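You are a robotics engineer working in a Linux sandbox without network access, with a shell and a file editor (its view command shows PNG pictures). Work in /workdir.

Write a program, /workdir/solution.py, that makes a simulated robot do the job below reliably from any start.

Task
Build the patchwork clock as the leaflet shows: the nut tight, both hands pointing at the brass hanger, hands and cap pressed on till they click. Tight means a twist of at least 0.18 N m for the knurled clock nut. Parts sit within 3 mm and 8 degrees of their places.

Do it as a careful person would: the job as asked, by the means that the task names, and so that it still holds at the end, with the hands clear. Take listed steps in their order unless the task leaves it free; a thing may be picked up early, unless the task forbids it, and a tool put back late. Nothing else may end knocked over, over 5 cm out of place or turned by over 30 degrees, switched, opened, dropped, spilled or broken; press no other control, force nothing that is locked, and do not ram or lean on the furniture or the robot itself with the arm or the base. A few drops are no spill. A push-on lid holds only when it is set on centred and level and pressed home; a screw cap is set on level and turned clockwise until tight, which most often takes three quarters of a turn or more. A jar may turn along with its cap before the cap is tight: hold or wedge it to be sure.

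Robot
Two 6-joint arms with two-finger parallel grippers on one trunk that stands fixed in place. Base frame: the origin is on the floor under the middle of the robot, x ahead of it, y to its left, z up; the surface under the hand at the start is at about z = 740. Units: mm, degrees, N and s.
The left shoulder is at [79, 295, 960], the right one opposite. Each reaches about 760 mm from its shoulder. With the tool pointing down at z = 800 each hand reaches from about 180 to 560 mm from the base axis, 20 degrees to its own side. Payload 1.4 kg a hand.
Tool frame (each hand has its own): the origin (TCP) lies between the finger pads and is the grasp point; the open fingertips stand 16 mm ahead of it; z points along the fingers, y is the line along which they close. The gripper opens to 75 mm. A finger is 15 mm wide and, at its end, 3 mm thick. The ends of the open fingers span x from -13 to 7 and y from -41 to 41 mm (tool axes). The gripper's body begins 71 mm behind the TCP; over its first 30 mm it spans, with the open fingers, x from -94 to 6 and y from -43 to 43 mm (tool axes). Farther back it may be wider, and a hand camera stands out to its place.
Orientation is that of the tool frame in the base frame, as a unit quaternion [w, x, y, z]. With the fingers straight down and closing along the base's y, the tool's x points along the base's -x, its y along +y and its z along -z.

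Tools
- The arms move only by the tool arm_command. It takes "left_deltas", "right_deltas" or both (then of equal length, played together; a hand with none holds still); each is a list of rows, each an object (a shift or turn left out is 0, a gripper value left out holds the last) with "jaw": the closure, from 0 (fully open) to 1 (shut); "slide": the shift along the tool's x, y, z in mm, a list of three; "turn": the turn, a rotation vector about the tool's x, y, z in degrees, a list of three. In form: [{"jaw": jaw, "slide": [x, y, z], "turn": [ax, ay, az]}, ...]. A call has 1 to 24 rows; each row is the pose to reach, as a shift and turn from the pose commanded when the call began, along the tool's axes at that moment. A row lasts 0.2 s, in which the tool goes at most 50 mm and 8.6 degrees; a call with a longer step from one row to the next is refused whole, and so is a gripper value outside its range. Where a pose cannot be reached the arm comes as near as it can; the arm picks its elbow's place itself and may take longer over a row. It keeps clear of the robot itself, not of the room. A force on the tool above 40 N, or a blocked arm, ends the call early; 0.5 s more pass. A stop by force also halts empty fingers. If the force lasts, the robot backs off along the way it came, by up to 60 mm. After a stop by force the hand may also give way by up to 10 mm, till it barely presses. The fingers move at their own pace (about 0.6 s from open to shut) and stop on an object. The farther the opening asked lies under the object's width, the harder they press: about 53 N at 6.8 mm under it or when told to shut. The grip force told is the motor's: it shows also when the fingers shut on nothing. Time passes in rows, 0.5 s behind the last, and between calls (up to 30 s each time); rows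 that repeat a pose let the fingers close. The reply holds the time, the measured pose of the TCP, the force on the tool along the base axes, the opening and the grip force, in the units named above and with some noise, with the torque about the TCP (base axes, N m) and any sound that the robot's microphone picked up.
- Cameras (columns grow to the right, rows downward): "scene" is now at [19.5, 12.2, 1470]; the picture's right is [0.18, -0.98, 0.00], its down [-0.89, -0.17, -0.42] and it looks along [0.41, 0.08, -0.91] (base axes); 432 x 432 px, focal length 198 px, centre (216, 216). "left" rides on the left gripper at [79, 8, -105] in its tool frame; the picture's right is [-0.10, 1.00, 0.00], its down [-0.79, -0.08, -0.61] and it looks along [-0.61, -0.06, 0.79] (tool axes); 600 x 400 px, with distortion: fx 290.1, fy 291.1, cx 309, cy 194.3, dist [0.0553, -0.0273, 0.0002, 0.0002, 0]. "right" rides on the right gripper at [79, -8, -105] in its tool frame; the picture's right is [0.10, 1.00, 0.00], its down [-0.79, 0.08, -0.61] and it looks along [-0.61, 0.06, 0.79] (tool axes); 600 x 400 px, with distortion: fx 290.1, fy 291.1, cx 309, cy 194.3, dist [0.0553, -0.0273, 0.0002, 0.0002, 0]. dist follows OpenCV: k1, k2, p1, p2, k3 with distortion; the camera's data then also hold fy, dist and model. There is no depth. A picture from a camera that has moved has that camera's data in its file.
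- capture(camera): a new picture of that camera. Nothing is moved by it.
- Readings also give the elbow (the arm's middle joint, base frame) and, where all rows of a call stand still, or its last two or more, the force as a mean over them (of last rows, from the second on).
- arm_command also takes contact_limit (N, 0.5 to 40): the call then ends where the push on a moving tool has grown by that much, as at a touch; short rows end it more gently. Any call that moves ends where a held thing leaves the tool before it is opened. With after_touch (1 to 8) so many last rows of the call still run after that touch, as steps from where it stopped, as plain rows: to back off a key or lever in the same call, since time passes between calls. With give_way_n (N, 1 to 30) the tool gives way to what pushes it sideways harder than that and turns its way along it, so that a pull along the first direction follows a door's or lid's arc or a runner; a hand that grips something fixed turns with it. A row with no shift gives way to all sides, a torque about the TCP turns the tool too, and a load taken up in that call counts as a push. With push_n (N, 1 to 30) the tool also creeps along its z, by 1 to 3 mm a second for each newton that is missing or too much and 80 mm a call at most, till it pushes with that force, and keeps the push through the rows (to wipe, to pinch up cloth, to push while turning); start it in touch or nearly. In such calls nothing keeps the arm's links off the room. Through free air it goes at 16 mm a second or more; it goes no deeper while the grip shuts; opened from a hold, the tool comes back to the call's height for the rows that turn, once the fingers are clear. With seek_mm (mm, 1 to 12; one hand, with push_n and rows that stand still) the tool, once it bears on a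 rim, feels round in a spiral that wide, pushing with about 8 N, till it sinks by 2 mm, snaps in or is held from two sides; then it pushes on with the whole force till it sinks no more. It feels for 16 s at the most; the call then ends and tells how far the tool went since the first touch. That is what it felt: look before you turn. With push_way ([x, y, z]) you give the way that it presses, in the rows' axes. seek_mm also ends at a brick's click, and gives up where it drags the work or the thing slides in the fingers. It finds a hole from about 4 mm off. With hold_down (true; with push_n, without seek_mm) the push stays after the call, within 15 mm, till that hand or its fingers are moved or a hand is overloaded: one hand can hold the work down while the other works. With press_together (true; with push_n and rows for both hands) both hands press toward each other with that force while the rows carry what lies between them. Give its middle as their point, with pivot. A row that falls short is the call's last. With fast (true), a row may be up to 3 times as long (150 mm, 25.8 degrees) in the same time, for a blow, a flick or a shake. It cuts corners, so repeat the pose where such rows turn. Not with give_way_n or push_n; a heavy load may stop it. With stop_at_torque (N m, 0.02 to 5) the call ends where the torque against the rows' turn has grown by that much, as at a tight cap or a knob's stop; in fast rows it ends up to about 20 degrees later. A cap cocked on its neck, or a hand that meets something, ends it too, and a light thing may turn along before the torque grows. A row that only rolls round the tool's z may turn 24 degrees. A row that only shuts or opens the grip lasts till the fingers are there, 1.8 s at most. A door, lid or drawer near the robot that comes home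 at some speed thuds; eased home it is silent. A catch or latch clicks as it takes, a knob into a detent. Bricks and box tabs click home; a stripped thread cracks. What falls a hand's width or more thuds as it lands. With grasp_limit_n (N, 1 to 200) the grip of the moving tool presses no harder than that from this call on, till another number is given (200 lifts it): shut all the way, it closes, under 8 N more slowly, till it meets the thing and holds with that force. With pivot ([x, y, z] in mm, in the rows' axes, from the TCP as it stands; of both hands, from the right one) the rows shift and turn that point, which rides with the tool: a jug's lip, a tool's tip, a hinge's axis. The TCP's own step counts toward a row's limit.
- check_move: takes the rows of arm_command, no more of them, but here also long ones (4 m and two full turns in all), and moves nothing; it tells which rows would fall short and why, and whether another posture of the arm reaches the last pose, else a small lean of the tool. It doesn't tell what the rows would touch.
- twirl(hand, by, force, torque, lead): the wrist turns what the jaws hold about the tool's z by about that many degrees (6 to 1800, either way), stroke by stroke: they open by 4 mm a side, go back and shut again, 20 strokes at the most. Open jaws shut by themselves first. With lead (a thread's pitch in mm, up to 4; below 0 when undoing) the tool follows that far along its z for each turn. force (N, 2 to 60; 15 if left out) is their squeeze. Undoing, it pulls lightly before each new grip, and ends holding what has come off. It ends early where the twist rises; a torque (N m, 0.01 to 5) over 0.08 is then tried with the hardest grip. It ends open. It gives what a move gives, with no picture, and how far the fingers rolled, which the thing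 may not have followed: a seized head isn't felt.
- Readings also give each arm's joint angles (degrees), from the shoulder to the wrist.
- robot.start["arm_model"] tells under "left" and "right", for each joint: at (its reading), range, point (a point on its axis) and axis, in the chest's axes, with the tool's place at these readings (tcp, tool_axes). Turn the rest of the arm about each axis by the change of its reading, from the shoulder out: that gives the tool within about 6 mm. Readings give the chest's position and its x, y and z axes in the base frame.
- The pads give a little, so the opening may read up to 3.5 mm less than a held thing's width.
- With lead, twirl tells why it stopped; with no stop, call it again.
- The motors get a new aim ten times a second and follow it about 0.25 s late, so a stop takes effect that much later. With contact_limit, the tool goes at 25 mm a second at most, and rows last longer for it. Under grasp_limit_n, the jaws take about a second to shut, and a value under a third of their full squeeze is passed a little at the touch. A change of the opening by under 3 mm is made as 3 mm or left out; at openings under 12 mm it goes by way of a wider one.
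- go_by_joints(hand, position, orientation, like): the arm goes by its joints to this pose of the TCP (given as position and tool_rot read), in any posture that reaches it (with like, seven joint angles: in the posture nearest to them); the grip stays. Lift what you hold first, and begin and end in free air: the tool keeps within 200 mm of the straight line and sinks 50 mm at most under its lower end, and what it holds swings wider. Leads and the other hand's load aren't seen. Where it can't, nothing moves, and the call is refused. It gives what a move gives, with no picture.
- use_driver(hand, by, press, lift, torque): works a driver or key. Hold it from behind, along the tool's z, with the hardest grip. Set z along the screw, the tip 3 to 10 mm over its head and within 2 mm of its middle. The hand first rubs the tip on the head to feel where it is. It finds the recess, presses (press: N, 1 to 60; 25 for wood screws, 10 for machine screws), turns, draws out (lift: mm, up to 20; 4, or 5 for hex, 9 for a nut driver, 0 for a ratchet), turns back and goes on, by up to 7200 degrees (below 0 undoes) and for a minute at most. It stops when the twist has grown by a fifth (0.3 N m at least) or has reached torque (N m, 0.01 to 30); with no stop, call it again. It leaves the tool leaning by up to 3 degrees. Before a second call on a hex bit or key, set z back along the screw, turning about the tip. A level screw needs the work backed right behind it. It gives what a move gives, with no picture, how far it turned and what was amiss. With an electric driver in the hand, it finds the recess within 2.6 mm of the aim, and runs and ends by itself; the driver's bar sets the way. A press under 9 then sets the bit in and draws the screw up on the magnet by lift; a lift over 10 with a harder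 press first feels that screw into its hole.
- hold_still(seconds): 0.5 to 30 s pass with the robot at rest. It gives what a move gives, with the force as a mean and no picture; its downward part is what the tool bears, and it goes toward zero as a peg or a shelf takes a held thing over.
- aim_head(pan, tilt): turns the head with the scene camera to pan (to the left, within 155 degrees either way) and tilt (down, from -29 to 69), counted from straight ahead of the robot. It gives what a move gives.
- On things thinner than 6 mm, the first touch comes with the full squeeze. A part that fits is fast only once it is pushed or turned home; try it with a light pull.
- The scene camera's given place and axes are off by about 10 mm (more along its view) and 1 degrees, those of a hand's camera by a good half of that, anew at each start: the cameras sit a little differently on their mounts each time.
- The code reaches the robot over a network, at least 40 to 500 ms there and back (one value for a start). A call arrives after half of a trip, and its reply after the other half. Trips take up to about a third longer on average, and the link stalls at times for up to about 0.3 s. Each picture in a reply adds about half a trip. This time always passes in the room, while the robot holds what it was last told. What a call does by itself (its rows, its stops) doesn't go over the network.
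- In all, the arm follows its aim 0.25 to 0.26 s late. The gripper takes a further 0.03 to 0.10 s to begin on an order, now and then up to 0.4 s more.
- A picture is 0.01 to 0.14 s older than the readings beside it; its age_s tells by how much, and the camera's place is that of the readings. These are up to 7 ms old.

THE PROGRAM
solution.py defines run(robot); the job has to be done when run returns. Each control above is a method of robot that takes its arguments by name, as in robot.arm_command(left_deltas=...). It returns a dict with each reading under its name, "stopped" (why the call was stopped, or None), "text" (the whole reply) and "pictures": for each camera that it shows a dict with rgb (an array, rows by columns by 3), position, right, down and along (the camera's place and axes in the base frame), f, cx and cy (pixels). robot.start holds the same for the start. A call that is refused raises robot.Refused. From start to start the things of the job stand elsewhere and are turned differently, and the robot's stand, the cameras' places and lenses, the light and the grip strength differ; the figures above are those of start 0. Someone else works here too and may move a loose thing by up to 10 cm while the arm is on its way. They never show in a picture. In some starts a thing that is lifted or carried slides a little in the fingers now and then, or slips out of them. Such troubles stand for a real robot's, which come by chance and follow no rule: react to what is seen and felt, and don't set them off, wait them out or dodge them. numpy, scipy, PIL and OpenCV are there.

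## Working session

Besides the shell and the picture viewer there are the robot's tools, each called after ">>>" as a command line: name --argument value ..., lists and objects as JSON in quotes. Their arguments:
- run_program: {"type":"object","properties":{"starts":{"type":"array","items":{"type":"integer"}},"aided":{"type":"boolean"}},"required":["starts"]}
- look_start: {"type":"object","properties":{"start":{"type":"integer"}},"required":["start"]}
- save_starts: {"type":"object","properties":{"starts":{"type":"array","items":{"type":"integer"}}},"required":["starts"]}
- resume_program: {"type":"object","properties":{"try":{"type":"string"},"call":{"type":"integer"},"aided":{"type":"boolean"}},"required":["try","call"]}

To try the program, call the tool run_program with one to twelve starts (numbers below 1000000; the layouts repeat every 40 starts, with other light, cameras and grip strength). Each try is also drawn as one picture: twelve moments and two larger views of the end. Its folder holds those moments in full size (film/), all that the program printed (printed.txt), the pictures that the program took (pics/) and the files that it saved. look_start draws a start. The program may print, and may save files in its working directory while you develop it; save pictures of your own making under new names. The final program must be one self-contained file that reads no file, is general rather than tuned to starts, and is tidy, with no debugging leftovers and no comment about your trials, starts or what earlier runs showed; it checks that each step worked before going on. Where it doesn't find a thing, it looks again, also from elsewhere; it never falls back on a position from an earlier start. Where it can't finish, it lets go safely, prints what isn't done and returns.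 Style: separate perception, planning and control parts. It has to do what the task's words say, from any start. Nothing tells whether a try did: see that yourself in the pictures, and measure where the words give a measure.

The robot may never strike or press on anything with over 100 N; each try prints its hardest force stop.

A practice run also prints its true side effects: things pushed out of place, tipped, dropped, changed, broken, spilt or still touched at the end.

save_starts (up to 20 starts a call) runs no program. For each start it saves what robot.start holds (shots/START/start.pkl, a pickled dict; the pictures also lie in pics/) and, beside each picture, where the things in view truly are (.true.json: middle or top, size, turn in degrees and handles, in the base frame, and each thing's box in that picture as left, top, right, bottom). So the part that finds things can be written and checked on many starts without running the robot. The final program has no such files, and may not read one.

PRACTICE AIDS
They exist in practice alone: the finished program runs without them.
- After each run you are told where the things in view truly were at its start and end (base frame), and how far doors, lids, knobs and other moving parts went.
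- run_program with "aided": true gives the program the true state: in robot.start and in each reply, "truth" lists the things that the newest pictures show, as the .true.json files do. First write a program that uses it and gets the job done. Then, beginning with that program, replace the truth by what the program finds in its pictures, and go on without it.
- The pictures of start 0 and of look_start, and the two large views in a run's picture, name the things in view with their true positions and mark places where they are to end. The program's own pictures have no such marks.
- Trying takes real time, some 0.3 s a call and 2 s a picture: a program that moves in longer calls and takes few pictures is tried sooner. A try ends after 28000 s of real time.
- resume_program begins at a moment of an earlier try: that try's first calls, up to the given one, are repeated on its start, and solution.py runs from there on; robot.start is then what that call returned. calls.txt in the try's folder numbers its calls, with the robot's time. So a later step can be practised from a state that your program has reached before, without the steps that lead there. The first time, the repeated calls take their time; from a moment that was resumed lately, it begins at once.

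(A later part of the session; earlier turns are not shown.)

```bash
cd /workdir && sed -n 1,330p src/c_perception.py
```

```text
# ======================================================================== perception

# colour: hue, hue tolerance, least saturation, least and greatest value, all relative to the bare table
COLOURS = {"red": (0, 10, 0.36, 0.10, 9), "yellow": (51, 12, 0.42, 0.25, 9), "green": (116, 32, 0.26, 0.05, 9),
           "blue": (221, 20, 0.20, 0.10, 9), "purple": (269, 22, 0.22, 0.10, 9), "pink": (336, 14, 0.13, 0.15, 9),
           "brass": (35, 12, 0.55, 0.08, 1.2), "orange": (19, 10, 0.45, 0.08, 9), "wood": (39, 17, 0.14, 0.35, 9),
           "cream": (48, 28, 0.045, 0.80, 9)}


def ramp(x, middle, width):
    return np.clip((x - middle) / width + 0.5, 0, 1)


def sample(image, uv):
    uv = np.asarray(uv, np.float32)
    return cv2.remap(image, uv[..., 0], uv[..., 1], cv2.INTER_LINEAR, borderMode=cv2.BORDER_REPLICATE)


def fill_hulls(outlines, shape):
    out = np.zeros(shape, np.uint8)
    for uv in outlines:
        cv2.fillConvexPoly(out, cv2.convexHull(np.round(np.clip(uv, -3000, 3000) * 8).astype(np.int32)), 1, shift=3)
    return out


def table_colour(rgb, guess=None):
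    """The colour of the bare table: the commonest light grey in the picture."""
    pixels = rgb[:260:4, ::4].reshape(-1, 3).astype(float) + 1
    white = np.ones(3) if guess is None else guess / guess.mean()
    for tolerance in ((0.22, 0.10, 0.05) if guess is None else (0.07,)):
        balanced = pixels / white
        grey = pixels[(np.ptp(balanced, axis=1) < tolerance * balanced.max(1)) & (balanced.min(1) > 75)]
        if len(grey) < 150:
            return np.full(3, 190.0) if guess is None else guess
        colour = np.median(grey, axis=0)
        white = colour / colour.mean()
    return colour


class View:
    """A hand camera's picture, with the joint readings and the poses of the tool and the camera."""

    def __init__(self, picture, reading, tool, mount, opening, white):
        self.fx, self.fy = picture["f"], picture.get("fy", picture["f"])
        self.cx, self.cy = picture["cx"], picture["cy"]
        self.dist = np.array(picture.get("dist", np.zeros(5)), float)
        self.picture, self.raw = picture, picture["rgb"]
        self.size = np.array(self.raw.shape[1::-1])
        self.reading, self.opening = reading, opening
        level = table_colour(self.raw, white).mean() / white.mean()
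        self.rgb = (self.raw / (white * level)).astype(np.float32)
        self.hsv = cv2.cvtColor(cv2.GaussianBlur(self.rgb, (0, 0), 0.6), cv2.COLOR_RGB2HSV)
        self.place(tool, mount)

    def place(self, tool, mount):
        self.tool, self.camera = tool, tool @ mount
        pixels = np.stack(np.meshgrid(*(np.arange(1.5, size, 4) for size in self.size)), -1)
        spots = [self.on_plane(pixels, min(height, self.camera.p[2])) for height in PLATFORM_HEIGHTS]
        beyond = np.min([np.maximum(s[:, 0] - PLATFORM_FRONT, abs(s[:, 1]) - PLATFORM_END) for s in spots], axis=0)
        beyond = cv2.resize(beyond.reshape(len(pixels), -1), self.raw.shape[1::-1])
        patches = cv2.connectedComponents(((self.likeness("black") > 0.5) & (beyond < 18)).astype(np.uint8))[1]
        joined = np.isin(patches, patches[beyond < -10]) & (patches > 0)
        self.platform = (beyond < -10) | (cv2.dilate(joined.astype(np.uint8), np.ones((5, 5))) > 0)

    def local(self, points):
        return (np.asarray(points, float) - self.camera.p) @ self.camera.R

    def lens(self, X):
        """Pixels of points given in the camera's axes."""
        depth = np.maximum(X[..., 2], 5.0)
        x, y = X[..., 0] / depth, X[..., 1] / depth
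        r2 = np.minimum(x * x + y * y, 2.2)
        k1, k2, p1, p2, k3 = self.dist
        gain = 1 + r2 * (k1 + r2 * (k2 + r2 * k3))
        return np.stack([self.fx * (x * gain + 2 * p1 * x * y + p2 * (r2 + 2 * x * x)) + self.cx,
                         self.fy * (y * gain + p1 * (r2 + 2 * y * y) + 2 * p2 * x * y) + self.cy], -1)

    def project(self, points):
        return self.lens(self.local(points))

    def rays(self, uv):
        matrix = np.array([[self.fx, 0, self.cx], [0, self.fy, self.cy], [0, 0, 1]])
        flat = cv2.undistortPoints(np.asarray(uv, float).reshape(-1, 1, 2), matrix, self.dist).reshape(-1, 2)
        return np.c_[flat, np.ones(len(flat))] @ self.camera.R.T

    def on_plane(self, uv, height):
        """Where the rays of these pixels meet a level plane; far away for rays that miss it."""
        rays = self.rays(uv)
        return self.camera.p + rays * ((height - self.camera.p[2]) / np.minimum(rays[:, 2:], -0.02))

    def inside(self, uv, border=4):
        return np.all((uv > border) & (uv < self.size - 1 - border), axis=-1)

    def mask(self, solids, grow=0):
        """The pixels that convex solids, given in the room's frame, cover."""
        out = fill_hulls([self.project(solid) for solid in solids], self.raw.shape[:2])
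        if grow:
            out = cv2.dilate(out, cv2.getStructuringElement(cv2.MORPH_ELLIPSE, (2 * grow + 1,) * 2))
        return out > 0

    def hidden(self, solids=(), grow=3):
        """The pixels behind the robot's platform, the gripper or the given solids."""
        return self.platform | self.mask([self.tool(s) for s in gripper_solids(self.opening)] + list(solids), grow)

    def covered(self, mask, uv):
        ij = np.clip(np.round(uv).astype(int), 0, self.size - 1)
        return mask[ij[..., 1], ij[..., 0]]

    def likeness(self, colour):
        """For each pixel, from 0 to 1, how much it looks like this colour."""
        hue, saturation, value = np.moveaxis(self.hsv, 2, 0)
        if colour in ("black", "blacker than shade"):
            light = ramp(value, 0.48, 0.3) if colour == "black" else ramp(np.log(value + 0.02), -1.2, 2.0)
            return (1 - light) * (1 - ramp(saturation * value, 0.13, 0.08))
        if colour == "dark":
            around = cv2.blur(cv2.morphologyEx(value, cv2.MORPH_CLOSE, np.ones((35, 35))), (15, 15))
            return 1 - ramp(value / (around + 0.01), 0.62, 0.6)
        centre, tolerance, least, darkest, lightest = COLOURS[colour]
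        like = ramp(tolerance - abs(wrap(hue - centre)), 0, 0.6 * tolerance) * ramp(saturation, least, 0.7 * least)
        like *= ramp(value, darkest, 0.1) * (1 - ramp(value, lightest, 0.2))
        if colour == "cream":
            like *= 1 - ramp(saturation, 0.25, 0.06)
        return like


def outline_samples(view, solid, pose, spacing):
    """Points along a convex solid's outline in the picture: in its own frame, as pixels, and outward normals."""
    X = view.local(pose(solid))
    flat = X[:, :2] / np.maximum(X[:, 2:], 5.0) * view.fx
    corners = cv2.convexHull(flat.astype(np.float32), returnPoints=False, clockwise=False).ravel()
    ring = np.r_[corners, corners[0]]
    run = np.r_[0, np.cumsum(np.linalg.norm(np.diff(flat[ring], axis=0), axis=1))]
    at = np.linspace(0, run[-1], int(np.clip(run[-1] / spacing, 8, 250)), endpoint=False) + 0.3
    edge = np.clip(np.searchsorted(run, at) - 1, 0, len(corners) - 1)
    along = solid[ring[edge + 1]] - solid[ring[edge]]
    points = solid[ring[edge]] + along * ((at - run[edge]) / (np.diff(run)[edge] + 1e-9))[:, None]
    uv = view.project(pose(points))
    tangent = view.project(pose(points + 0.01 * along)) - uv
    tangent /= np.linalg.norm(tangent, axis=1, keepdims=True) + 1e-12
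    return points, uv, np.c_[tangent[:, 1], -tangent[:, 0]]


def find_edges(view, likeness, uv, normals, reach):
    """How far along each normal the likeness ends (pixels), and whether it clearly does; with none, any edge will do."""
    step = 0.25
    offsets = np.arange(-reach - 2, reach + 2 + step, step)
    path = uv[:, None] + normals[:, None] * offsets[None, :, None]
    colour = sample(view.rgb, path)
    slope = np.linalg.norm(colour[:, 11:-5] - colour[:, 5:-11], axis=2)
    if likeness is None:
        fall = worth = np.ones_like(slope)
    else:
        like = sample(likeness, path)
        fall = like[:, :-16] - like[:, 16:]
        worth = np.maximum(fall, 0) * (1.1 - like[:, 16:]) ** 2
    offsets = offsets[8:-8]
    best = (worth * slope * (1 - 0.3 * abs(offsets) / reach)).argmax(1)
    rows = np.arange(len(uv))
    peak = slope[rows, best]
    weight = np.maximum(slope - 0.6 * peak[:, None], 0) * (abs(offsets - offsets[best][:, None]) < 1.3)
    shift = (weight * offsets).sum(1) / (weight.sum(1) + 1e-9)
    return shift, (fall[rows, best] > 0.24) & (peak > 0.04) & (best > 0) & (best < len(offsets) - 1)


class Feature:
    """A convex solid whose outline shows against a different colour, unless the given pixels hide it."""

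    def __init__(self, solid, likeness, hidden, spacing=2.5):
        self.solid, self.likeness, self.hidden, self.spacing = solid, likeness, hidden, spacing


class Fit:
    """A fitted pose, the share of the visible outline that agrees with it, and how firmly it is fixed."""

    def __init__(self, pose, agreement=0.0, points=0, visible=0.0, information=None):
        self.pose, self.agreement, self.points, self.visible = pose, agreement, points, visible
        self.information = np.zeros((6, 6)) if information is None else information


def match_outlines(view, features_at, pose, reach):
    """Model points, the edge pixels found for them, their normals, and the counts in view and in all."""
    found, in_view, total = [], 0, 0
    for feature in features_at(pose):
        points, uv, normals = outline_samples(view, feature.solid, pose, feature.spacing)
        total += len(uv)
        keep = view.inside(uv) & ~view.covered(feature.hidden, uv)
        if not keep.any():
            continue
        points, uv, normals = points[keep], uv[keep], normals[keep]
        in_view += len(uv)
        shift, clear = find_edges(view, feature.likeness, uv, normals, reach)
        edges = uv + normals * shift[:, None]
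        clear &= ~view.covered(feature.hidden, edges)
        found.append(np.c_[points, edges, normals][clear])
    found = np.vstack(found) if found else np.zeros((0, 7))
    return found[:, :3], found[:, 3:5], found[:, 5:], in_view, total


def fit_outlines(view, features_at, start, spread, reaches=(6, 3, 2), axes=np.eye(3)):
    """Refines a pose until the features' outlines lie on the picture's edges.

    spread: how far it may lie from the start, as three shifts (mm) and three turns (degrees) along the axes.
    """
    pixel_noise = 0.7
    both = np.kron(np.eye(2), axes)
    stiffness = both @ np.diag(1 / np.square(spread)) @ both.T
    pose, fit = start, Fit(start)
    for reach in reaches:
        points, edges, normals, in_view, total = match_outlines(view, features_at, pose, reach)
        if len(points) < 6:
            return Fit(pose, visible=in_view / max(total, 1))

        def misfit(trial):
            return ((view.project(trial(points)) - edges) * normals).sum(1)

        for scale in (reach / 2, reach / 3, reach / 4):
            error = misfit(pose)
            J = np.column_stack([(misfit(pose.nudged(0.02 * axis)) - error) / 0.02 for axis in np.eye(6)])
            weight = 1 / (1 + (error / scale) ** 2) / pixel_noise ** 2
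            information = J.T @ (J * weight[:, None])
            pull = J.T @ (weight * error) + stiffness @ start.step_to(pose)
            pose = pose.nudged(-np.linalg.solve(information + stiffness, pull))
        agreeing = int((abs(misfit(pose)) < 0.9).sum())
        fit = Fit(pose, agreeing / in_view, agreeing, in_view / total, information)
    return fit


def part_features(view, kind, hidden):
    """A function that lists the outlines of a part at a given pose."""
    if kind is MEDALLION:
        foot, face = (cylinder(kind.radius, height, height, 36) for height in (0, kind.height))
        hole = Feature(cylinder(kind.hole, kind.height, kind.height, 16), view.likeness("dark"), hidden, 1.2)
        return lambda pose: [hole, Feature(face, None, hidden, 3.5),
                             Feature(foot, None, hidden | view.mask([pose(face)], 2), 3.5)]
    like = view.likeness("blacker than shade" if kind.is_hand else kind.colour)

    def features_at(pose):
        if len(kind.solids) == 1:
            return [Feature(kind.solids[0], like, hidden, 2.5 if kind.is_petal else 1.5)]
        hub, blade = kind.solids
        return [Feature(hub, like, hidden | view.mask([pose(blade)], 2), 1.2),
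                Feature(blade, like, hidden | view.mask([pose(hub)], 2))]
    return features_at


def fit_part(view, kind, start, spread, behind=(), reaches=(6, 3, 2), axes=np.eye(3)):
    """Fits a part near a given pose; behind: solids that may hide some of it."""
    return fit_outlines(view, part_features(view, kind, view.hidden(behind, 2)), start, spread, reaches, axes)


def apparent_shift(view, solid, pose, other):
    """How far apart (mm, across the line of sight) a solid's corners show in two poses."""
    pixels = np.sqrt(np.square(view.project(pose(solid)) - view.project(other(solid))).sum(1).mean())
    return float(pixels * view.local(pose.p)[2] / view.fx)


def seated_pose(view, kind, pose, behind):
    """A part's pose if the picture shows it in the given one, a hand perhaps a little turned; else None."""
    starts = [pose @ level_pose([0, 0, 0], yaw) for yaw in (range(-24, 25, 6) if kind.is_hand else [0])]
    fit = max((fit_part(view, kind, start, [1.5, 1.5, 1.5, 3, 3, 3], behind, (8, 4, 2)) for start in starts),
              key=lambda fit: fit.points * fit.agreement)
    if kind.is_petal:                                   # its pattern may have drawn the outline away
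        close = fit_part(view, kind, pose, [0.3, 0.3, 0.3, 0.5, 0.5, 0.5], behind, (2, 2))
        fit = close if close.agreement > 0.6 * fit.agreement else fit
    seen = Pose(fit.pose.p, pose.R) if kind.is_hand else fit.pose
    return fit.pose if fit.agreement > 0.45 and apparent_shift(view, kind.solids[0], pose, seen) < 2.6 else None


def fit_plate(view, start, spread, built=(), others=(), reaches=(6, 3, 2)):
    """Fits the plate by its rim, hanger, bare ribs and seated petals.

    built: the kinds and seats of the parts on it; others: solids in the room that may hide some of it.
    """
    petals = [(kind, seat) for kind, seat in built if kind.is_petal]
    petals.sort(key=lambda petal: np.linalg.norm(start(petal[1].p) - view.camera.p))
    middle = SHAFT + [solid for kind, seat in built if not kind.is_petal for solid in kind.at(seat)]
    like = {colour: view.likeness(colour) for colour in {"wood", "dark", "brass"} | {k.colour for k, _ in petals}}

    def features_at(pose):
        hidden = view.hidden([pose(solid) for solid in middle] + list(others))
        features = []
        for kind, seat in petals:
            features.append(Feature(seat(PETAL_BODY), like[kind.colour], hidden, 5))
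            hidden = hidden | view.mask([pose(seat(PETAL_BODY))], 2)
        return features + [Feature(rib, like["dark"], hidden) for rib in RIBS] + [
            Feature(PLATE_DISC, like["wood"], hidden | view.mask([pose(HANGER)], 3), 5),
            Feature(HANGER, like["brass"], hidden | view.mask([pose(PLATE_DISC)], 3), 4)]
    return fit_outlines(view, features_at, start, spread, reaches)


def refit_plate(view, level, built, others=()):
    """Fits a plate that may have been nudged since it was last seen in this level pose."""
    fits = []
    for shift in ([0, 0, 0], [12, 0, 0], [-12, 0, 0], [0, 12, 0], [0, -12, 0]):
        fits.append(fit_plate(view, level.shifted(shift), [5, 5, 4, 0.5, 0.5, 1.5], built, others, (24, 12, 6, 3, 2)))
        if fits[-1].agreement > 0.6:
            break
    return max(fits, key=lambda fit: fit.agreement)


def find_plate(view, around, reach, built=()):
    """Looks for the plate within reach of a point: a coloured disc on the bare table, then its turn."""
    cell, hidden = 4.0, view.hidden()
    steps = np.arange(-reach - 120, reach + 121, cell)
    grid = np.stack(np.meshgrid(around[0] + steps, around[1] + steps, [FACE_HEIGHT], indexing="ij"), -1)[:, :, 0]

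    def evidence(image, points):
        uv = view.project(points)
        seen = view.inside(uv) & ~view.covered(hidden, uv)
        return (2 * sample(image, uv.reshape(-1, uv.shape[-2], 2)).reshape(seen.shape) - 1) * seen

    radius = np.hypot(*np.meshgrid(*[np.arange(-120, 121, cell)] * 2))
    pattern = ((radius > 35) & (radius < 90)) - 1.3 * ((radius > 101) & (radius < 120))
    scores = cv2.matchTemplate(evidence(ramp(view.hsv[..., 1], 0.14, 0.08), grid).astype(np.float32),
                               pattern.astype(np.float32), cv2.TM_CCORR) / abs(pattern).sum()
    marks = [("brass", np.array([[x, y, -2] for x in (103, 110, 117) for y in (-7, 7)]))]
    for rib, seat in zip(RIBS, PETAL_SEATS):
        seated = [kind.colour for kind, place in built if place is seat]
        marks.append((seated[0], seat([[0, 0, 11], [15, 0, 11]])) if seated
                     else ("dark", seat([[-1, 0, 4], [9, 0, 4]])))
    like = {colour: cv2.GaussianBlur(view.likeness(colour), (0, 0), 1.5) for colour, _ in marks}
    shifts = np.array([[x, y, 0] for x in range(-9, 10, 3) for y in range(-9, 10, 3)])
    turns = np.array([rot_z(yaw) for yaw in range(0, 360, 3)])
    best = None
    for _ in range(3):
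        row, column = np.unravel_index(scores.argmax(), scores.shape)
        if scores[row, column] < 0.25:
            break
        scores[max(row - 15, 0):row + 15, max(column - 15, 0):column + 15] = -1
```

```bash
cd /workdir && sed -n 330,640p src/c_perception.py
```

```text
        scores[max(row - 15, 0):row + 15, max(column - 15, 0):column + 15] = -1
        middles = grid[row + 30, column + 30] + shifts
        votes = sum(evidence(like[colour], middles[:, None, None] + points @ turns.transpose(0, 2, 1)).sum(2)
                    for colour, points in marks)
        shift, turn = np.unravel_index(votes.argmax(), votes.shape)
        fit = fit_plate(view, Pose(middles[shift], turns[turn]), [20, 20, 20, 5, 5, 5], built, (), (8, 5, 3, 2))
        if fit.agreement > 0.55 and fit.visible > 0.3 and (best is None or fit.points > best.points):
            best = fit
    return best


def hanger_votes(view, plate):
    """For each of the twelve hours of a plate's pose, how much brass shows beyond the rim."""
    points = np.array([[x, y, -2] for x in (104, 109, 114, 119) for y in (-7, 7)])
    uv = view.project(plate(np.array([points @ seat.R.T for seat in PETAL_SEATS])))
    seen = view.inside(uv) & ~view.covered(view.hidden([plate(PLATE_DISC)]), uv)
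    return ((2 * sample(view.likeness("brass"), uv) - 1) * seen).mean(1)


def nearest_hour(plate, yaw):
    """A plate's pose, turned by whole hours to point as nearly as it can in a given direction."""
    return plate @ level_pose([0, 0, 0], 30 * round(wrap(yaw - plate.yaw) / 30))


def plate_in_views(views, expected, built):
    """The plate near its expected pose, turned as the hanger shows or else as expected; None if it is not there."""
    fits = [(view, fit) for view in views for fit in [find_plate(view, expected.p, 130, built)] if fit]
    if not fits:
        return None
    plate = nearest_hour(max(fits, key=lambda sighting: sighting[1].points)[1].pose, expected.yaw)
    votes = sum(hanger_votes(view, nearest_hour(fit.pose, plate.yaw)) for view, fit in fits) + 0.5 * np.eye(12)[0]
    return plate @ Pose(R=PETAL_SEATS[votes.argmax()].R)


def fit_fingers(views, nominal):
    """The camera's pose on the tool, from where the two fingers show in its pictures."""
    a, b = FINGER_EDGES[:-1], FINGER_EDGES[1:]
    counts = np.array([5, 5, 16, 4, 4, 8, 5, 8])
    points = np.vstack([np.linspace(p, q, 2 * n + 1)[1::2] for p, q, n in zip(a, b, counts)])
    along = np.repeat(b - a, counts, axis=0)
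    blacks = [view.likeness("black") for view in views]

    def outline(view, mount):
        to_camera = mount.inverse()
        uv, ahead = (np.vstack([view.lens(to_camera(f)) for f in finger_points(p, view.opening)])
                     for p in (points, points + 0.01 * along))
        tangent = (ahead - uv) / np.linalg.norm(ahead - uv, axis=1, keepdims=True)
        return uv, np.c_[tangent[:, 1], -tangent[:, 0]] * np.repeat([1, -1], len(points))[:, None]

    def contrast(mount):
        total = 0.0
        for view, black in zip(views, soft):
            uv, normals = outline(view, mount)
            total += (sample(black, (uv - 3 * normals)[None]) - sample(black, (uv + 3 * normals)[None])).sum()
        return total

    soft = [cv2.GaussianBlur(black, (0, 0), 2.5) for black in blacks]
    grid = np.arange(-15, 16, 3.0)
    mount = max((nominal.shifted([x, y, z]) for x in grid for y in grid for z in grid), key=contrast)
    spread = np.array([6, 6, 6, 0.5, 0.5, 0.5])
    for reach in (7, 3, 2):
        matches = []
        for view, black in zip(views, blacks):
            uv, normals = outline(view, mount)
            shift, clear = find_edges(view, black, uv, normals, reach)
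            matches.append((uv + normals * shift[:, None], normals * clear[:, None]))

        def misfit(x):
            trial = nominal.nudged(x[:6])
            errors = [((outline(view, trial)[0] - edges) * normals).sum(1) + x[6] * normals.any(1)
                      for view, (edges, normals) in zip(views, matches)]
            return np.r_[np.concatenate(errors), 0.5 * x[:6] / spread, x[6]]
        found = least_squares(misfit, np.r_[nominal.step_to(mount), 0], loss="cauchy", f_scale=reach / 5)
        mount = nominal.nudged(found.x[:6])
    return mount


def blobs(mask, least):
    """The pixels (column, row) of each connected patch of at least so many."""
    count, labels, stats, _ = cv2.connectedComponentsWithStats(mask.astype(np.uint8))
    for label in range(1, count):
        left, top, width, height, area = stats[label]
        if area >= least:
            yield np.argwhere(labels[top:top + height, left:left + width] == label)[:, ::-1] + [left, top]


def patch_pose(view, kind, pixels, height):
    """The level pose in which a part lying at this height best explains a patch of pixels."""
    spots = view.on_plane(pixels, height + (1.5 if kind.colour == "black" else kind.height / 2))[:, :2]
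    middle = spots.mean(0)
    if kind.is_round:
        return [level_pose([*middle, height], 0)]
    axis = np.linalg.eigh(np.cov((spots - middle).T))[1][:, 1]
    if kind.is_petal:
        return [level_pose([*(middle - 3.8 * rot_z(yaw)[:2, 0]), height], yaw)
                for yaw in bearing(axis) + np.array([0, 180, 30, 210, -30, 150])]
    poses = []
    for way in (axis, -axis):
        end = ((spots - middle) @ way).min()
        poses.append(level_pose([*(middle + way * (end + 10)), height], bearing(way)))
    return poses


class Patch:
    """Connected pixels of one colour, cut out of a picture together with their surroundings."""

    BORDER = 40

    def __init__(self, view, pixels, hidden):
        self.view, self.middle, self.area = view, pixels.mean(0), len(pixels)
        self.corner = np.maximum(pixels.min(0) - self.BORDER, 0)
        (left, top), (right, bottom) = self.corner, pixels.max(0) + self.BORDER
        self.open = ~hidden[top:bottom, left:right]
        self.mask = np.zeros_like(self.open)
        self.mask[pixels[:, 1] - top, pixels[:, 0] - left] = True

    def overlap(self, solids):
        """Intersection over union of the patch and the outline of some solids."""
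        model = fill_hulls([self.view.project(solid) - self.corner for solid in solids], self.mask.shape) > 0
        model &= self.open
        return np.count_nonzero(model & self.mask) / np.count_nonzero(model | self.mask)

    def share_of(self, kind, spot):
        """The patch's size over that of a part lying level at a spot."""
        return self.area / max(self.view.mask(kind.at(Pose(spot - UP * kind.height / 2))).sum(), 1)


def colour_mask(view, kind):
    """The pixels of a part's colour, with the white stripes and dots of a petal's pattern filled in."""
    mask = (view.likeness(kind.colour) > 0.5).astype(np.uint8)
    width = int(np.clip(7 * view.fx / (view.camera.p[2] - TABLE_HEIGHT), 5, 17)) | 1 if kind.is_petal else 1
    return cv2.morphologyEx(mask, cv2.MORPH_CLOSE, np.ones((width, width))) > 0


def find_parts(view, kind, height, wanted, behind=()):
    """Every fit of this kind of part lying level at the given height, at places that wanted(point) accepts."""
    hidden = view.hidden(behind)
    if kind is MEDALLION:
        candidates = (view.hsv[..., 2] < 0.75 * cv2.blur(view.hsv[..., 2], (15, 15))) & ~hidden
    else:
        candidates = colour_mask(view, kind) & ~hidden
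    features_at = part_features(view, kind, hidden)
    fits = []
    for pixels in blobs(candidates, 4 if kind is MEDALLION else 12):
        spot = view.on_plane(pixels.mean(0), height + kind.height)[0]
        if not wanted(spot):
            continue
        if kind is MEDALLION:
            start = level_pose(spot - UP * kind.height, 0)
            hole = view.mask([start(cylinder(kind.hole, kind.height, kind.height))]).sum()
            if not 0.25 * hole < len(pixels) < 2.0 * hole:
                continue
        else:
            patch = Patch(view, pixels, hidden)
            if not 0.3 < patch.share_of(kind, spot) < 2.5:
                continue
            start = max(patch_pose(view, kind, pixels, height), key=lambda pose: patch.overlap(kind.at(pose)))
        spread = [10, 10, kind.depth_spread, 0.3, 0.3, 0.1 if kind.is_round else 30]
        fit = fit_outlines(view, features_at, start, spread, (8, 4, 2, 2) if kind.is_petal else (5, 3, 2))
        if kind is not MEDALLION and patch.overlap(kind.at(fit.pose)) < 0.5:
            continue
        if fit.agreement > (0.7 if kind is MEDALLION else 0.45) and fit.visible > 0.45 and abs(fit.pose.p[2] - height) < 8:
            fits.append(fit)
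    return fits


def crossing(patches):
    """The point nearest to the rays through some patches, and by how far it misses the farthest."""
    rays = [patch.view.rays(patch.middle)[0] for patch in patches]
    across = np.array([np.eye(3) - np.outer(ray, ray) / (ray @ ray) for ray in rays])
    origins = np.array([patch.view.camera.p for patch in patches])
    point = np.linalg.solve(across.sum(0) + 1e-6 * np.eye(3), np.einsum("nij,nj->i", across, origins))
    return point, np.linalg.norm(np.einsum("nij,nj->ni", across, point - origins), axis=1).max()


def fit_patches(kind, patches, point):
    """The pose, at any tilt, in which a part near a point best explains its patches, and how well it does."""
    def score(pose):
        solids = kind.at(pose)
        sunk = max(TABLE_HEIGHT - 2 - min(solid[:, 2].min() for solid in solids), 0)
        return np.mean([patch.overlap(solids) for patch in patches]) - 0.01 * sunk - 0.0003 * pose.tilt

    def improved(pose):
        for size in (4.0, 2.0, 1.0, 0.5):
            steps = np.vstack([np.eye(6), -np.eye(6)]) * [size, size, size, 3 * size, 3 * size, 3 * size]
            for _ in range(10):
                trial = max([pose] + [pose.nudged(step) for step in steps], key=score)
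                if trial is pose:
                    break
                pose = trial
        return pose

    tilts = [np.eye(3)] + [from_rotvec(tilt * rot_z(way)[:, 0]) for tilt in (20, 40, 60, 85) for way in range(0, 360, 45)]
    turns = [tilt @ rot_z(yaw) for tilt in tilts for yaw in range(0, 360, 360 if kind.is_round else 20)]
    starts = sorted((Pose(point - R @ kind.middle, R) for R in turns), key=score)
    views = [patch.view for patch in patches]
    fits = [fit_in_views(views, kind, improved(start)) for start in starts[-8:]]
    return max((((agreement + score(pose)) / 2, pose) for agreement, pose in fits), key=lambda fit: fit[0])


def fit_in_views(views, kind, pose):
    """Refines a pose by the part's outlines in several pictures; also gives how well they agree with it."""
    camera_noise = np.diag(np.square([1.5, 1.5, 1.5, 1, 1, 1]))
    for spread in ([5, 5, 5, 12, 12, 12], [3, 3, 3, 6, 6, 6]):
        fits = [fit_part(view, kind, pose, spread, (), (6, 4, 2)) for view in views]
        fits = [fit for fit in fits if fit.visible > 0.5]
        weights = [fit.agreement ** 4 * np.linalg.inv(np.linalg.inv(fit.information + 1e-4 * np.eye(6)) + camera_noise)
                   for fit in fits]
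        pull = sum((weight @ pose.step_to(fit.pose) for weight, fit in zip(weights, fits)), np.zeros(6))
        pose = pose.nudged(np.linalg.solve(sum(weights) + 0.002 * np.eye(6), pull))
    return sum(fit.agreement for fit in fits) / (len(fits) + 0.3), pose


def shows_slot(view, kind, pose):
    """From 1 to -1: whether the picture shows the dark slot in the underside of a petal, where it should."""
    facing = pose.R[:, 2] @ (pose.p - view.camera.p) / np.linalg.norm(pose.p - view.camera.p)
    uv = view.project(pose([[[x, y, 0] for x in range(-3, 12, 2)] for y in np.arange(-8, 8.1, 1)]))
    if not kind.is_petal or facing < 0.3 or not view.inside(uv).all() or view.covered(view.hidden(), uv).any():
        return 0.0
    across = np.percentile(sample(view.hsv[..., 2], uv), 70, axis=1)
    return float(2 * ramp(1 - across[4:-4].min() / min(across[:4].max(), across[-4:].max()), 0.33, 0.2) - 1)


def right_side_up(views, kind, pose, likely_up):
    """A pose or its overturned twin: as a petal's slot tells, or else the one that is nearer to what is likely."""
    twin = kind.overturned(pose)
    votes = sum(shows_slot(view, kind, pose) - shows_slot(view, kind, twin) for view in views)
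    return pose if votes + 0.5 * pose.R[:, 2] @ likely_up > 0 else twin


def find_strays(views, kind, known):
    """Poses, the likeliest first, of parts that lie anyhow, from pictures of one place taken from several sides.

    known: the solids of things that look alike but are accounted for.
    """
    patches = []
    for view in views:
        hidden = view.hidden(known)
        patches.append([Patch(view, pixels, hidden) for pixels in blobs(colour_mask(view, kind) & ~hidden, 12)])
    found, tried = [], []
    for these, those in itertools.combinations(patches, 2):
        for pair in itertools.product(these, those):
            point, miss = crossing(pair)
            if (miss > 6 or not TABLE_HEIGHT - 8 < point[2] < FACE_HEIGHT + 60
                    or any(np.linalg.norm(point - other) < 12 for other in tried)
                    or not all(0.25 < patch.share_of(kind, point) < 2.2 for patch in pair)):
                continue
            tried.append(point)
            nearest = [min(some, key=lambda p: np.linalg.norm(p.view.project(point) - p.middle))
                       for some in patches if some]
            found.append(fit_patches(kind, [p for p in nearest if p in pair or crossing([*pair, p])[1] < 9], point))
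    poses = []
    for score, pose in sorted(found, key=lambda f: -f[0]):
        if score > 0.55 and all(np.linalg.norm(pose(kind.middle) - other(kind.middle)) > 12 for other in poses):
            poses.append(pose)
    return poses


def gather_sightings(views, kinds, plate, behind):
    """Kinds and poses of the parts that the pictures show on the table, the surest first."""
    groups = []
    for view in views:
        def wanted(point):
            return (np.linalg.norm(point - view.camera.p) < 620 and point[0] < 850 and abs(point[1]) < 720
                    and flat_distance(point, plate.p) > PLATE_RADIUS - 10)
        for kind in kinds:
            for fit in find_parts(view, kind, TABLE_HEIGHT, wanted, behind):
                weight = (fit.agreement * fit.visible) ** 2 * 300 / np.linalg.norm(fit.pose.p - view.camera.p)
                group = next((g for g in groups if g[0] is kind and flat_distance(g[1][0][1].p, fit.pose.p) < 18), None)
                if group is None:
                    groups.append((kind, [(weight, fit.pose)]))
                else:
                    group[1].append((weight, fit.pose))
    groups.sort(key=lambda group: -sum(weight for weight, _ in group[1]))
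    best = [(kind, max(seen, key=lambda s: s[0])[1]) for kind, seen in groups]
    return [(kind, level_pose([*pose.p[:2], TABLE_HEIGHT], pose.yaw)) for kind, pose in best]


def calibrate(arms, sightings):
    """Each arm's kinematics and the plate's pose, from (arm, view, fit) sightings of the level plate.

    Also gives the sightings that agree with these; the others date from before or after the plate was moved.
    """
    def terms_of(arm, view, fit):
        lever = np.eye(6)
        lever[:3, 3:] = np.radians(np.cross(np.eye(3), fit.pose.p - view.camera.p).T)
        arm_noise = np.diag(np.square([0.6, 0.6, 0.6, 0.12, 0.12, 0.12]))
        noise = np.linalg.inv(fit.information + 1e-3 * np.eye(6)) * 4 + lever @ arm_noise @ lever.T
        return arm, view.reading, view.tool.inverse() @ fit.pose, np.linalg.inv(np.linalg.cholesky(noise))

    def models(x):
        return [Kinematics(arm.side, Kinematics.USUAL_OFFSETS + Kinematics.OFFSET_SPREADS * deviations)
                for arm, deviations in zip(arms, x[3:].reshape(-1, 6))]

    def misses(x, terms):
        level, kin = level_pose([x[0], x[1], FACE_HEIGHT], x[2]), dict(zip(arms, models(x)))
        return [level.step_to(kin[arm].forward(reading + kin[arm].offsets) @ seen) for arm, reading, seen, _ in terms]

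    def misfit(x):
        return np.concatenate([term[3] @ miss for term, miss in zip(terms, misses(x, terms))] + [x[3:]])

    x = np.zeros(3 + 6 * len(arms))
    while sightings:
        terms = [terms_of(*sighting) for sighting in sightings]
        x[:3] = np.r_[np.median([fit.pose.p[:2] for _, _, fit in sightings], axis=0), sightings[0][2].pose.yaw]
        x = least_squares(misfit, x, loss="soft_l1", f_scale=2).x
        off = np.linalg.norm(np.array(misses(x, terms))[:, :2], axis=1)
        if off.max() < 7:
            break
        sightings = [sighting for sighting, miss in zip(sightings, off) if miss < max(7, 0.8 * off.max())]
    return models(x), level_pose([x[0], x[1], FACE_HEIGHT], x[2]), sightings
```

```bash
cd /workdir && sed -n 1,290p src/d_planning.py
```

```text
# ======================================================================== planning

HOVER = 42.0            # height from which a part or a seat is looked at before going down to it
SIGHT_LINE = np.array([-0.33, 0.0, 0.944])      # in tool axes, from the camera past the fingers
NUT_GRIP_HEIGHT = 22.3  # of the fingertips over the plate while they turn the nut
PRESS_REACH = 390.0     # out to here an arm is stiff enough to press hard and to work on the shaft
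SAFE_Y = 520.0          # farther to the side than this, and than the parts, there may be a wall
HARDEST_PUSH = 38       # N, just short of the force at which the robot stops
RELAY_COST = 14.0       # what setting a part down and gripping it anew is worth, in the units of a stance's cost


class Part:
    """A loose part and where it was last seen."""

    def __init__(self, kind, pose):
        self.kind, self.pose = kind, pose

    @property
    def on_table(self):
        return self.pose.p[2] < TABLE_HEIGHT + 6 and self.pose.tilt < 4


class Heights:
    """A map of how high things stand, each grown sideways by a margin."""

    CELL = 2.0

    def __init__(self, solids, margin):
        self.grid = np.full((500, 900), TABLE_HEIGHT, np.float32)
        for solid in sorted(solids, key=lambda s: s[:, 2].max()):
            outline, top = cv2.convexHull(self.cells(solid)[:, ::-1].astype(np.int32)), float(solid[:, 2].max())
            cv2.fillConvexPoly(self.grid, outline, top)
            cv2.polylines(self.grid, [outline], True, top, max(int(2 * margin / self.CELL), 1))

    def cells(self, points):
        return np.clip(np.round(points[:, :2] / self.CELL).astype(int) + [0, 450], 0, [499, 899])

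    def clearance(self, points):
        return float((points[:, 2] - self.grid[tuple(self.cells(points).T)]).min())


class Scene:
    """What is known of the table: the plate, the parts built onto it, and the loose parts."""

    def __init__(self):
        self.plate = None
        self.built = []
        self.fast = set()                               # the kinds that are screwed tight or have clicked home
        self.skews = {}                                 # by how many degrees each hand is seen to miss the hanger
        self.loose = []
        self.blocked = []                               # stances that the robot's body is in the way of
        self.setbacks = []                              # stances in which something went wrong
        self.spread = np.zeros((0, 2), np.float32)     # points on the table, around which it is known to go on

    @property
    def level_plate(self):
        return level_pose([*self.plate.p[:2], FACE_HEIGHT], self.plate.yaw)

    @property
    def safe_x(self):
        """How far out the tool may cross the table without nearing the leaflet behind the plate."""
        return 440.0 if self.plate is None else self.plate.p[0] + 60

    def plate_solids(self, bare=False):
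        if self.plate is None:
            return []
        on_it = [] if bare else RIBS + [solid for kind, seat in self.built for solid in kind.at(seat)]
        return [self.level_plate(solid) for solid in [PLATE_DISC, HANGER, *SHAFT, *on_it]]

    def solids(self, without=(), bare=False):
        return self.plate_solids(bare) + [s for p in self.loose if p not in without for s in p.kind.at(p.pose)]

    def screens(self, plate, kind, pose, eye):
        """The solids on a plate that may hide from an eye some of the outline of a part in this pose."""
        level = plate.inverse()(pose.p)[2]
        if not kind.is_petal:
            solids = [cylinder(radius, level + kind.height, top, 12) for radius, top in SHAFT_STEPS
                      if top > level + kind.height]
            solids += [solid for other, seat in self.built for solid in other.at(seat)
                       if other is not kind and (seat.p[2] > level + 3 or other.colour == kind.colour)]
        else:
            solids = SHAFT + [solid for other, seat in self.built for solid in other.at(seat) if not other.is_petal
                              or level < 13 and flat_distance(plate(seat.p), eye) < flat_distance(pose.p, eye) - 4]
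        return [plate(solid) for solid in solids]

    def missing(self, kind):
        """How many parts of a kind are unaccounted for."""
        return kind.count - sum(part.kind is kind for part in self.loose) - sum(k is kind for k, _ in self.built)

    def free_seats(self, kind):
        return [seat for seat in SEATS[kind] if all(seat is not taken for _, taken in self.built)]

    def unfinished(self):
        """The kinds that are not yet in place and, where they should be, fast."""
        return [kind for kind in KINDS if self.free_seats(kind) or (kind in FASTENERS and kind not in self.fast)]

    def doubtful(self):
        """The built parts that could still come off or be set right: the petals, or else the last on the shaft."""
        on_shaft = [(kind, seat) for kind, seat in self.built if not kind.is_petal]
        return on_shaft[-1:] or list(self.built)

    def alike(self, kind):
        """The solids of the known things that have this kind's colour."""
        placed = [(k, self.level_plate @ seat) for k, seat in self.built] + [(p.kind, p.pose) for p in self.loose]
        fixed = [self.level_plate(solid) for solid in (HANGER, *SHAFT)]
        return fixed + [solid for k, pose in placed if k.colour == kind.colour for solid in k.at(pose)]

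    def free_spots(self, part, reserved=()):
        """Places between the things seen on the table that leave room around this part and the reserved places."""
        hull = cv2.convexHull(self.spread)
        spots = []
        for x in np.arange(250.0, self.safe_x + 60, 20):
            for y in np.arange(-420.0, 480, 20):
                room = min([flat_distance((x, y), other.pose.p) - other.kind.radius
                            for other in self.loose if other is not part]
                           + [flat_distance((x, y), place) - PLATE_RADIUS - 20 for place in (self.plate.p, *reserved)]
                           + [flat_distance((x, y), self.plate(HANGER.mean(0))) - 20]) - part.kind.radius
                if room > 12 and cv2.pointPolygonTest(hull, (x, y), True) > (part.kind.radius - 30):
                    spots.append((np.array([x, y, TABLE_HEIGHT]), room))
        return spots


def body_clearance(kin, q):
    """Roughly how far the hand is from being held off by the robot's platform or by the foot of its own arm."""
    centres = kin.as_read(q - kin.offsets)(HAND_SPHERES[:, :3])
    beyond = abs(centres - KEEP_OUT_MIDDLE) - KEEP_OUT_HALF_SIZE
    platform = np.linalg.norm(np.maximum(beyond, 0), axis=1) + np.minimum(beyond.max(1), 0)
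    foot = np.hypot(np.linalg.norm((centres - kin.base)[:, :2], axis=1), np.maximum(centres[:, 2] - 975, 0))
    return float(min((platform - HAND_SPHERES[:, 3]).min(), (foot - HAND_SPHERES[:, 4]).min()))


def wrist_sideways(kin, q):
    """How far to the side of the robot's middle the bulk of the wrist reaches."""
    return float(abs(kin.chain(q)[1][3:, 1]).max()) + 55


class Grip:
    """The tool's pose in a part's frame; the tool leans about the closing line, which lies in the part's plane.

    line: the middle, the bearing and the length of that line; tips: their height over the part's underside;
    exact: whether the grip serves to fit the part; short: by how much the middles of the pads stop short of the line.
    """

    def __init__(self, line, lean, tips=0.0, exact=True, short=0.0):
        middle, across, self.span = line
        self.lean, self.tips, self.exact = lean, tips, exact
        self.opening = min(self.span + 14, FULL_OPENING)
        leaning = rot_y(-lean) @ TOOL_DOWN
        self.tool = level_pose([*middle, 0], across - 90) @ Pose(self.offset(leaning), leaning).shifted([-short, 0, 0])

    def offset(self, leaning):
        pad = PAD_OUTLINE @ leaning.T
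        lowest, chord = pad[:, 2].argmin(), 5.0 if self.span > 30 else 3.5
        ends = [np.interp(pad[lowest, 2] + chord, side[:, 2], side[:, 0]) for side in (pad[lowest::-1], pad[lowest:])]
        return [-np.mean(ends), 0, self.tips - pad[lowest, 2]]


class Pinch(Grip):
    """A grip from any side, with the ends of the pads at a height in the part, for a part that lies anyhow."""

    def offset(self, leaning):
        return UP * self.tips - leaning @ [-0.5, 0, 11.5]


def closing_lines(kind):
    """The lines along which the fingers can close on a part: those that serve to fit it, and the others."""
    if kind.is_round:
        return [((0, 0), 90, 2 * kind.radius)], []
    if kind.is_hand:
        return ([((0, 0), way + skew, 18.0) for way in (90, -90) for skew in (0, -20, 20)],
                [((0, 0), way + skew, 18.0) for way in (0, 180) for skew in (-45, -22, 0, 22, 45)])
    crosswise = [((-3.2, 5.6), 24, 57.5), ((14.9, 1.0), 75, 36.3)]
    return ([((0, 0), way, 58.9) for way in (0, 180)],
            [((x, y * side), way + across * side, span)
             for (x, y), across, span in crosswise for side in (1, -1) for way in (0, 180)])


def grips_of(kind):
    """To be fitted, a petal is held by its top half, so that the inner finger stays clear of its neighbours."""
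    best, others = closing_lines(kind)
    grips = [Grip(line, lean, 2.0, False) for line in others for lean in (-25, -15, 0, 25, 35, 40, 45)]
    for line, lean in itertools.product(best, range(-25, 46, 5)):
        if kind.is_petal:
            grips.append(Grip(line, lean, *((5.3, True) if 15 <= lean <= 35 else (2.0, False))))
        else:
            grips.append(Grip(line, lean))
    return grips


def far_grips_of(kind):
    """Rough grips for the very end of an arm's reach; the part turns to fit the pads as they close."""
    narrow_end = [((-17, 0), way, 20.0) for way in (90, -90)] if kind.is_petal else []
    return [Grip((middle, across + skew, span), 47, 2.0 * kind.is_petal, False, short)
            for middle, across, span in sum(closing_lines(kind), narrow_end) for skew in (0, -8, 8, -16, 16)
            for short in (0, 4)]


GRIPS = {kind: grips_of(kind) for kind in KINDS}
FAR_GRIPS = {kind: far_grips_of(kind) for kind in KINDS}
PINCHES = {kind: [Pinch(line, lean, kind.height / 2, False) for line in sum(closing_lines(kind), [])
                  for lean in range(-180, 180, 10)] for kind in KINDS}


class Stance:
    """An arm with a grip on a part in a given pose. Its cost is infinite where the arm can't do that."""

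    def __init__(self, scene, arm, kind, pose, grip):
        self.arm, self.pose, self.grip = arm, pose, grip
        self.tool = pose @ grip.tool
        self.cost = np.inf
        lean, slope = -np.degrees(np.arcsin(np.clip(self.tool.R[2, :2], -1, 1)))
        across = max(pose.p[1] * arm.kin.sign - 120, 0)
        if self.tool.R[2, 2] > -0.6 or abs(slope) > 40 or across > 50:
            return
        self.q = arm.kin.inverse(self.tool)
        if arm.kin.margin(self.q) < 5:
            return
        above = arm.kin.inverse(self.tool.raised(15))
        if arm.kin.margin(above) < 4:
            return
        self.cramp = max(20 - min(body_clearance(arm.kin, q) for q in (self.q, above)), 0)
        if self.cramp > 28 or any(arm is other.arm and np.linalg.norm(self.tool.step_to(other.tool)) < 2
                                  for other in scene.blocked):
            return
        body = self.tool(BODY_CLOUD)
        overhang = max(body[:, 0].max() - max(scene.safe_x + 90, pose.p[0] + 45), 0)
        overhang += max(abs(body[:, 1]).max() - max(SAFE_Y, abs(pose.p[1]) + 45), 0)
        overhang += 2 * max(wrist_sideways(arm.kin, self.q) - max(SAFE_Y, abs(pose.p[1]) + 25), 0)
        eye, nearest = self.hover(arm.mount.p), pose.p - [min(kind.radius, 30), 0, 0]
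        screened = max(PLATFORM_FRONT + 15 - np.interp(PLATFORM_HEIGHTS, [nearest[2], eye[2]], [nearest[0], eye[0]]).min(), 0)
        setbacks = sum(arm is other.arm and np.linalg.norm(self.tool.step_to(other.tool)) < 14 for other in scene.setbacks)
        stretch = max(flat_distance(pose.p, arm.kin.base) - PRESS_REACH, 0) * (pose.p[2] > FACE_HEIGHT + 8)
        self.cost = (0.2 * abs(lean - (20 if kind.is_petal else 5)) + 0.3 * abs(slope) + 0.01 * abs(self.q[5])
                     + 0.4 * max(14 - arm.kin.margin(self.q), 0) + 0.5 * max(-36 - self.q[2], 0) + 0.1 * stretch
                     + 0.6 * screened + 0.5 * overhang + 0.1 * across + 0.03 * self.cramp ** 2 + 5 * setbacks
                     + 3 * (not grip.exact) + 2 * (kind.is_hand and grip.tool.R[0, 0] < 0))

    @property
    def hover(self):
        return self.tool.shifted([min(self.cramp, 25), 0, HOVER])

    def is_clear(self, heights, opening):
        fingers = np.vstack(finger_points(FINGER_CLOUD, opening))
        return heights.clearance(self.tool(fingers)) > -2 and heights.clearance(self.tool(BODY_CLOUD)) > 6


def turns_of(kind, pose, step=15):
    """The poses that are as good as this one."""
    return [pose @ level_pose([0, 0, 0], yaw) for yaw in range(0, 360, step)] if kind.is_round else [pose]


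def stances(scene, arms, kind, poses, grips, heights, opening=None):
    found = [Stance(scene, arm, kind, pose, grip) for arm in arms for pose in poses for grip in grips]
    return sorted((s for s in found if s.cost < np.inf and s.is_clear(heights, opening or s.grip.opening)),
                  key=lambda s: s.cost)


def pick_stances(scene, arms, part, ignored=()):
    choices = [GRIPS, FAR_GRIPS] if part.on_table else [PINCHES]
    for (bare, margin), grips in itertools.product([(False, 3), (False, 0), (True, 0)], choices):
        heights = Heights(scene.solids([part, *ignored], bare), margin)
        found = stances(scene, arms, part.kind, turns_of(part.kind, part.pose), grips[part.kind], heights)
        if found:
            return found
    return []


def seat_stances(scene, arms, kind, seat):
    """Ways to hold a part at its seat. A petal that is out of level reach is canted, its near end first."""
    heights = Heights(scene.solids(bare=True), 1)
    grips = [grip for grip in GRIPS[kind] if grip.exact]
    pose = scene.level_plate @ seat
    for cant in (0, 3, 6, 9) if kind.is_petal else (0,):
        poses = [pose @ Pose([0, 0, 29 * np.sin(np.radians(cant))], rot_y(-cant))] if cant else turns_of(kind, pose)
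        found = stances(scene, arms, kind, poses, grips, heights, grips[0].span + 3)
        if found:
            return found
    return []


class Plan:
    """One carry: a part goes from a stance to its seat or, with no seat, to a better place on the table."""

    def __init__(self, part, start, end, seat, cost):
        self.part, self.start, self.end, self.seat, self.cost = part, start, end, seat, cost


def best_pair(starts, ends):
```

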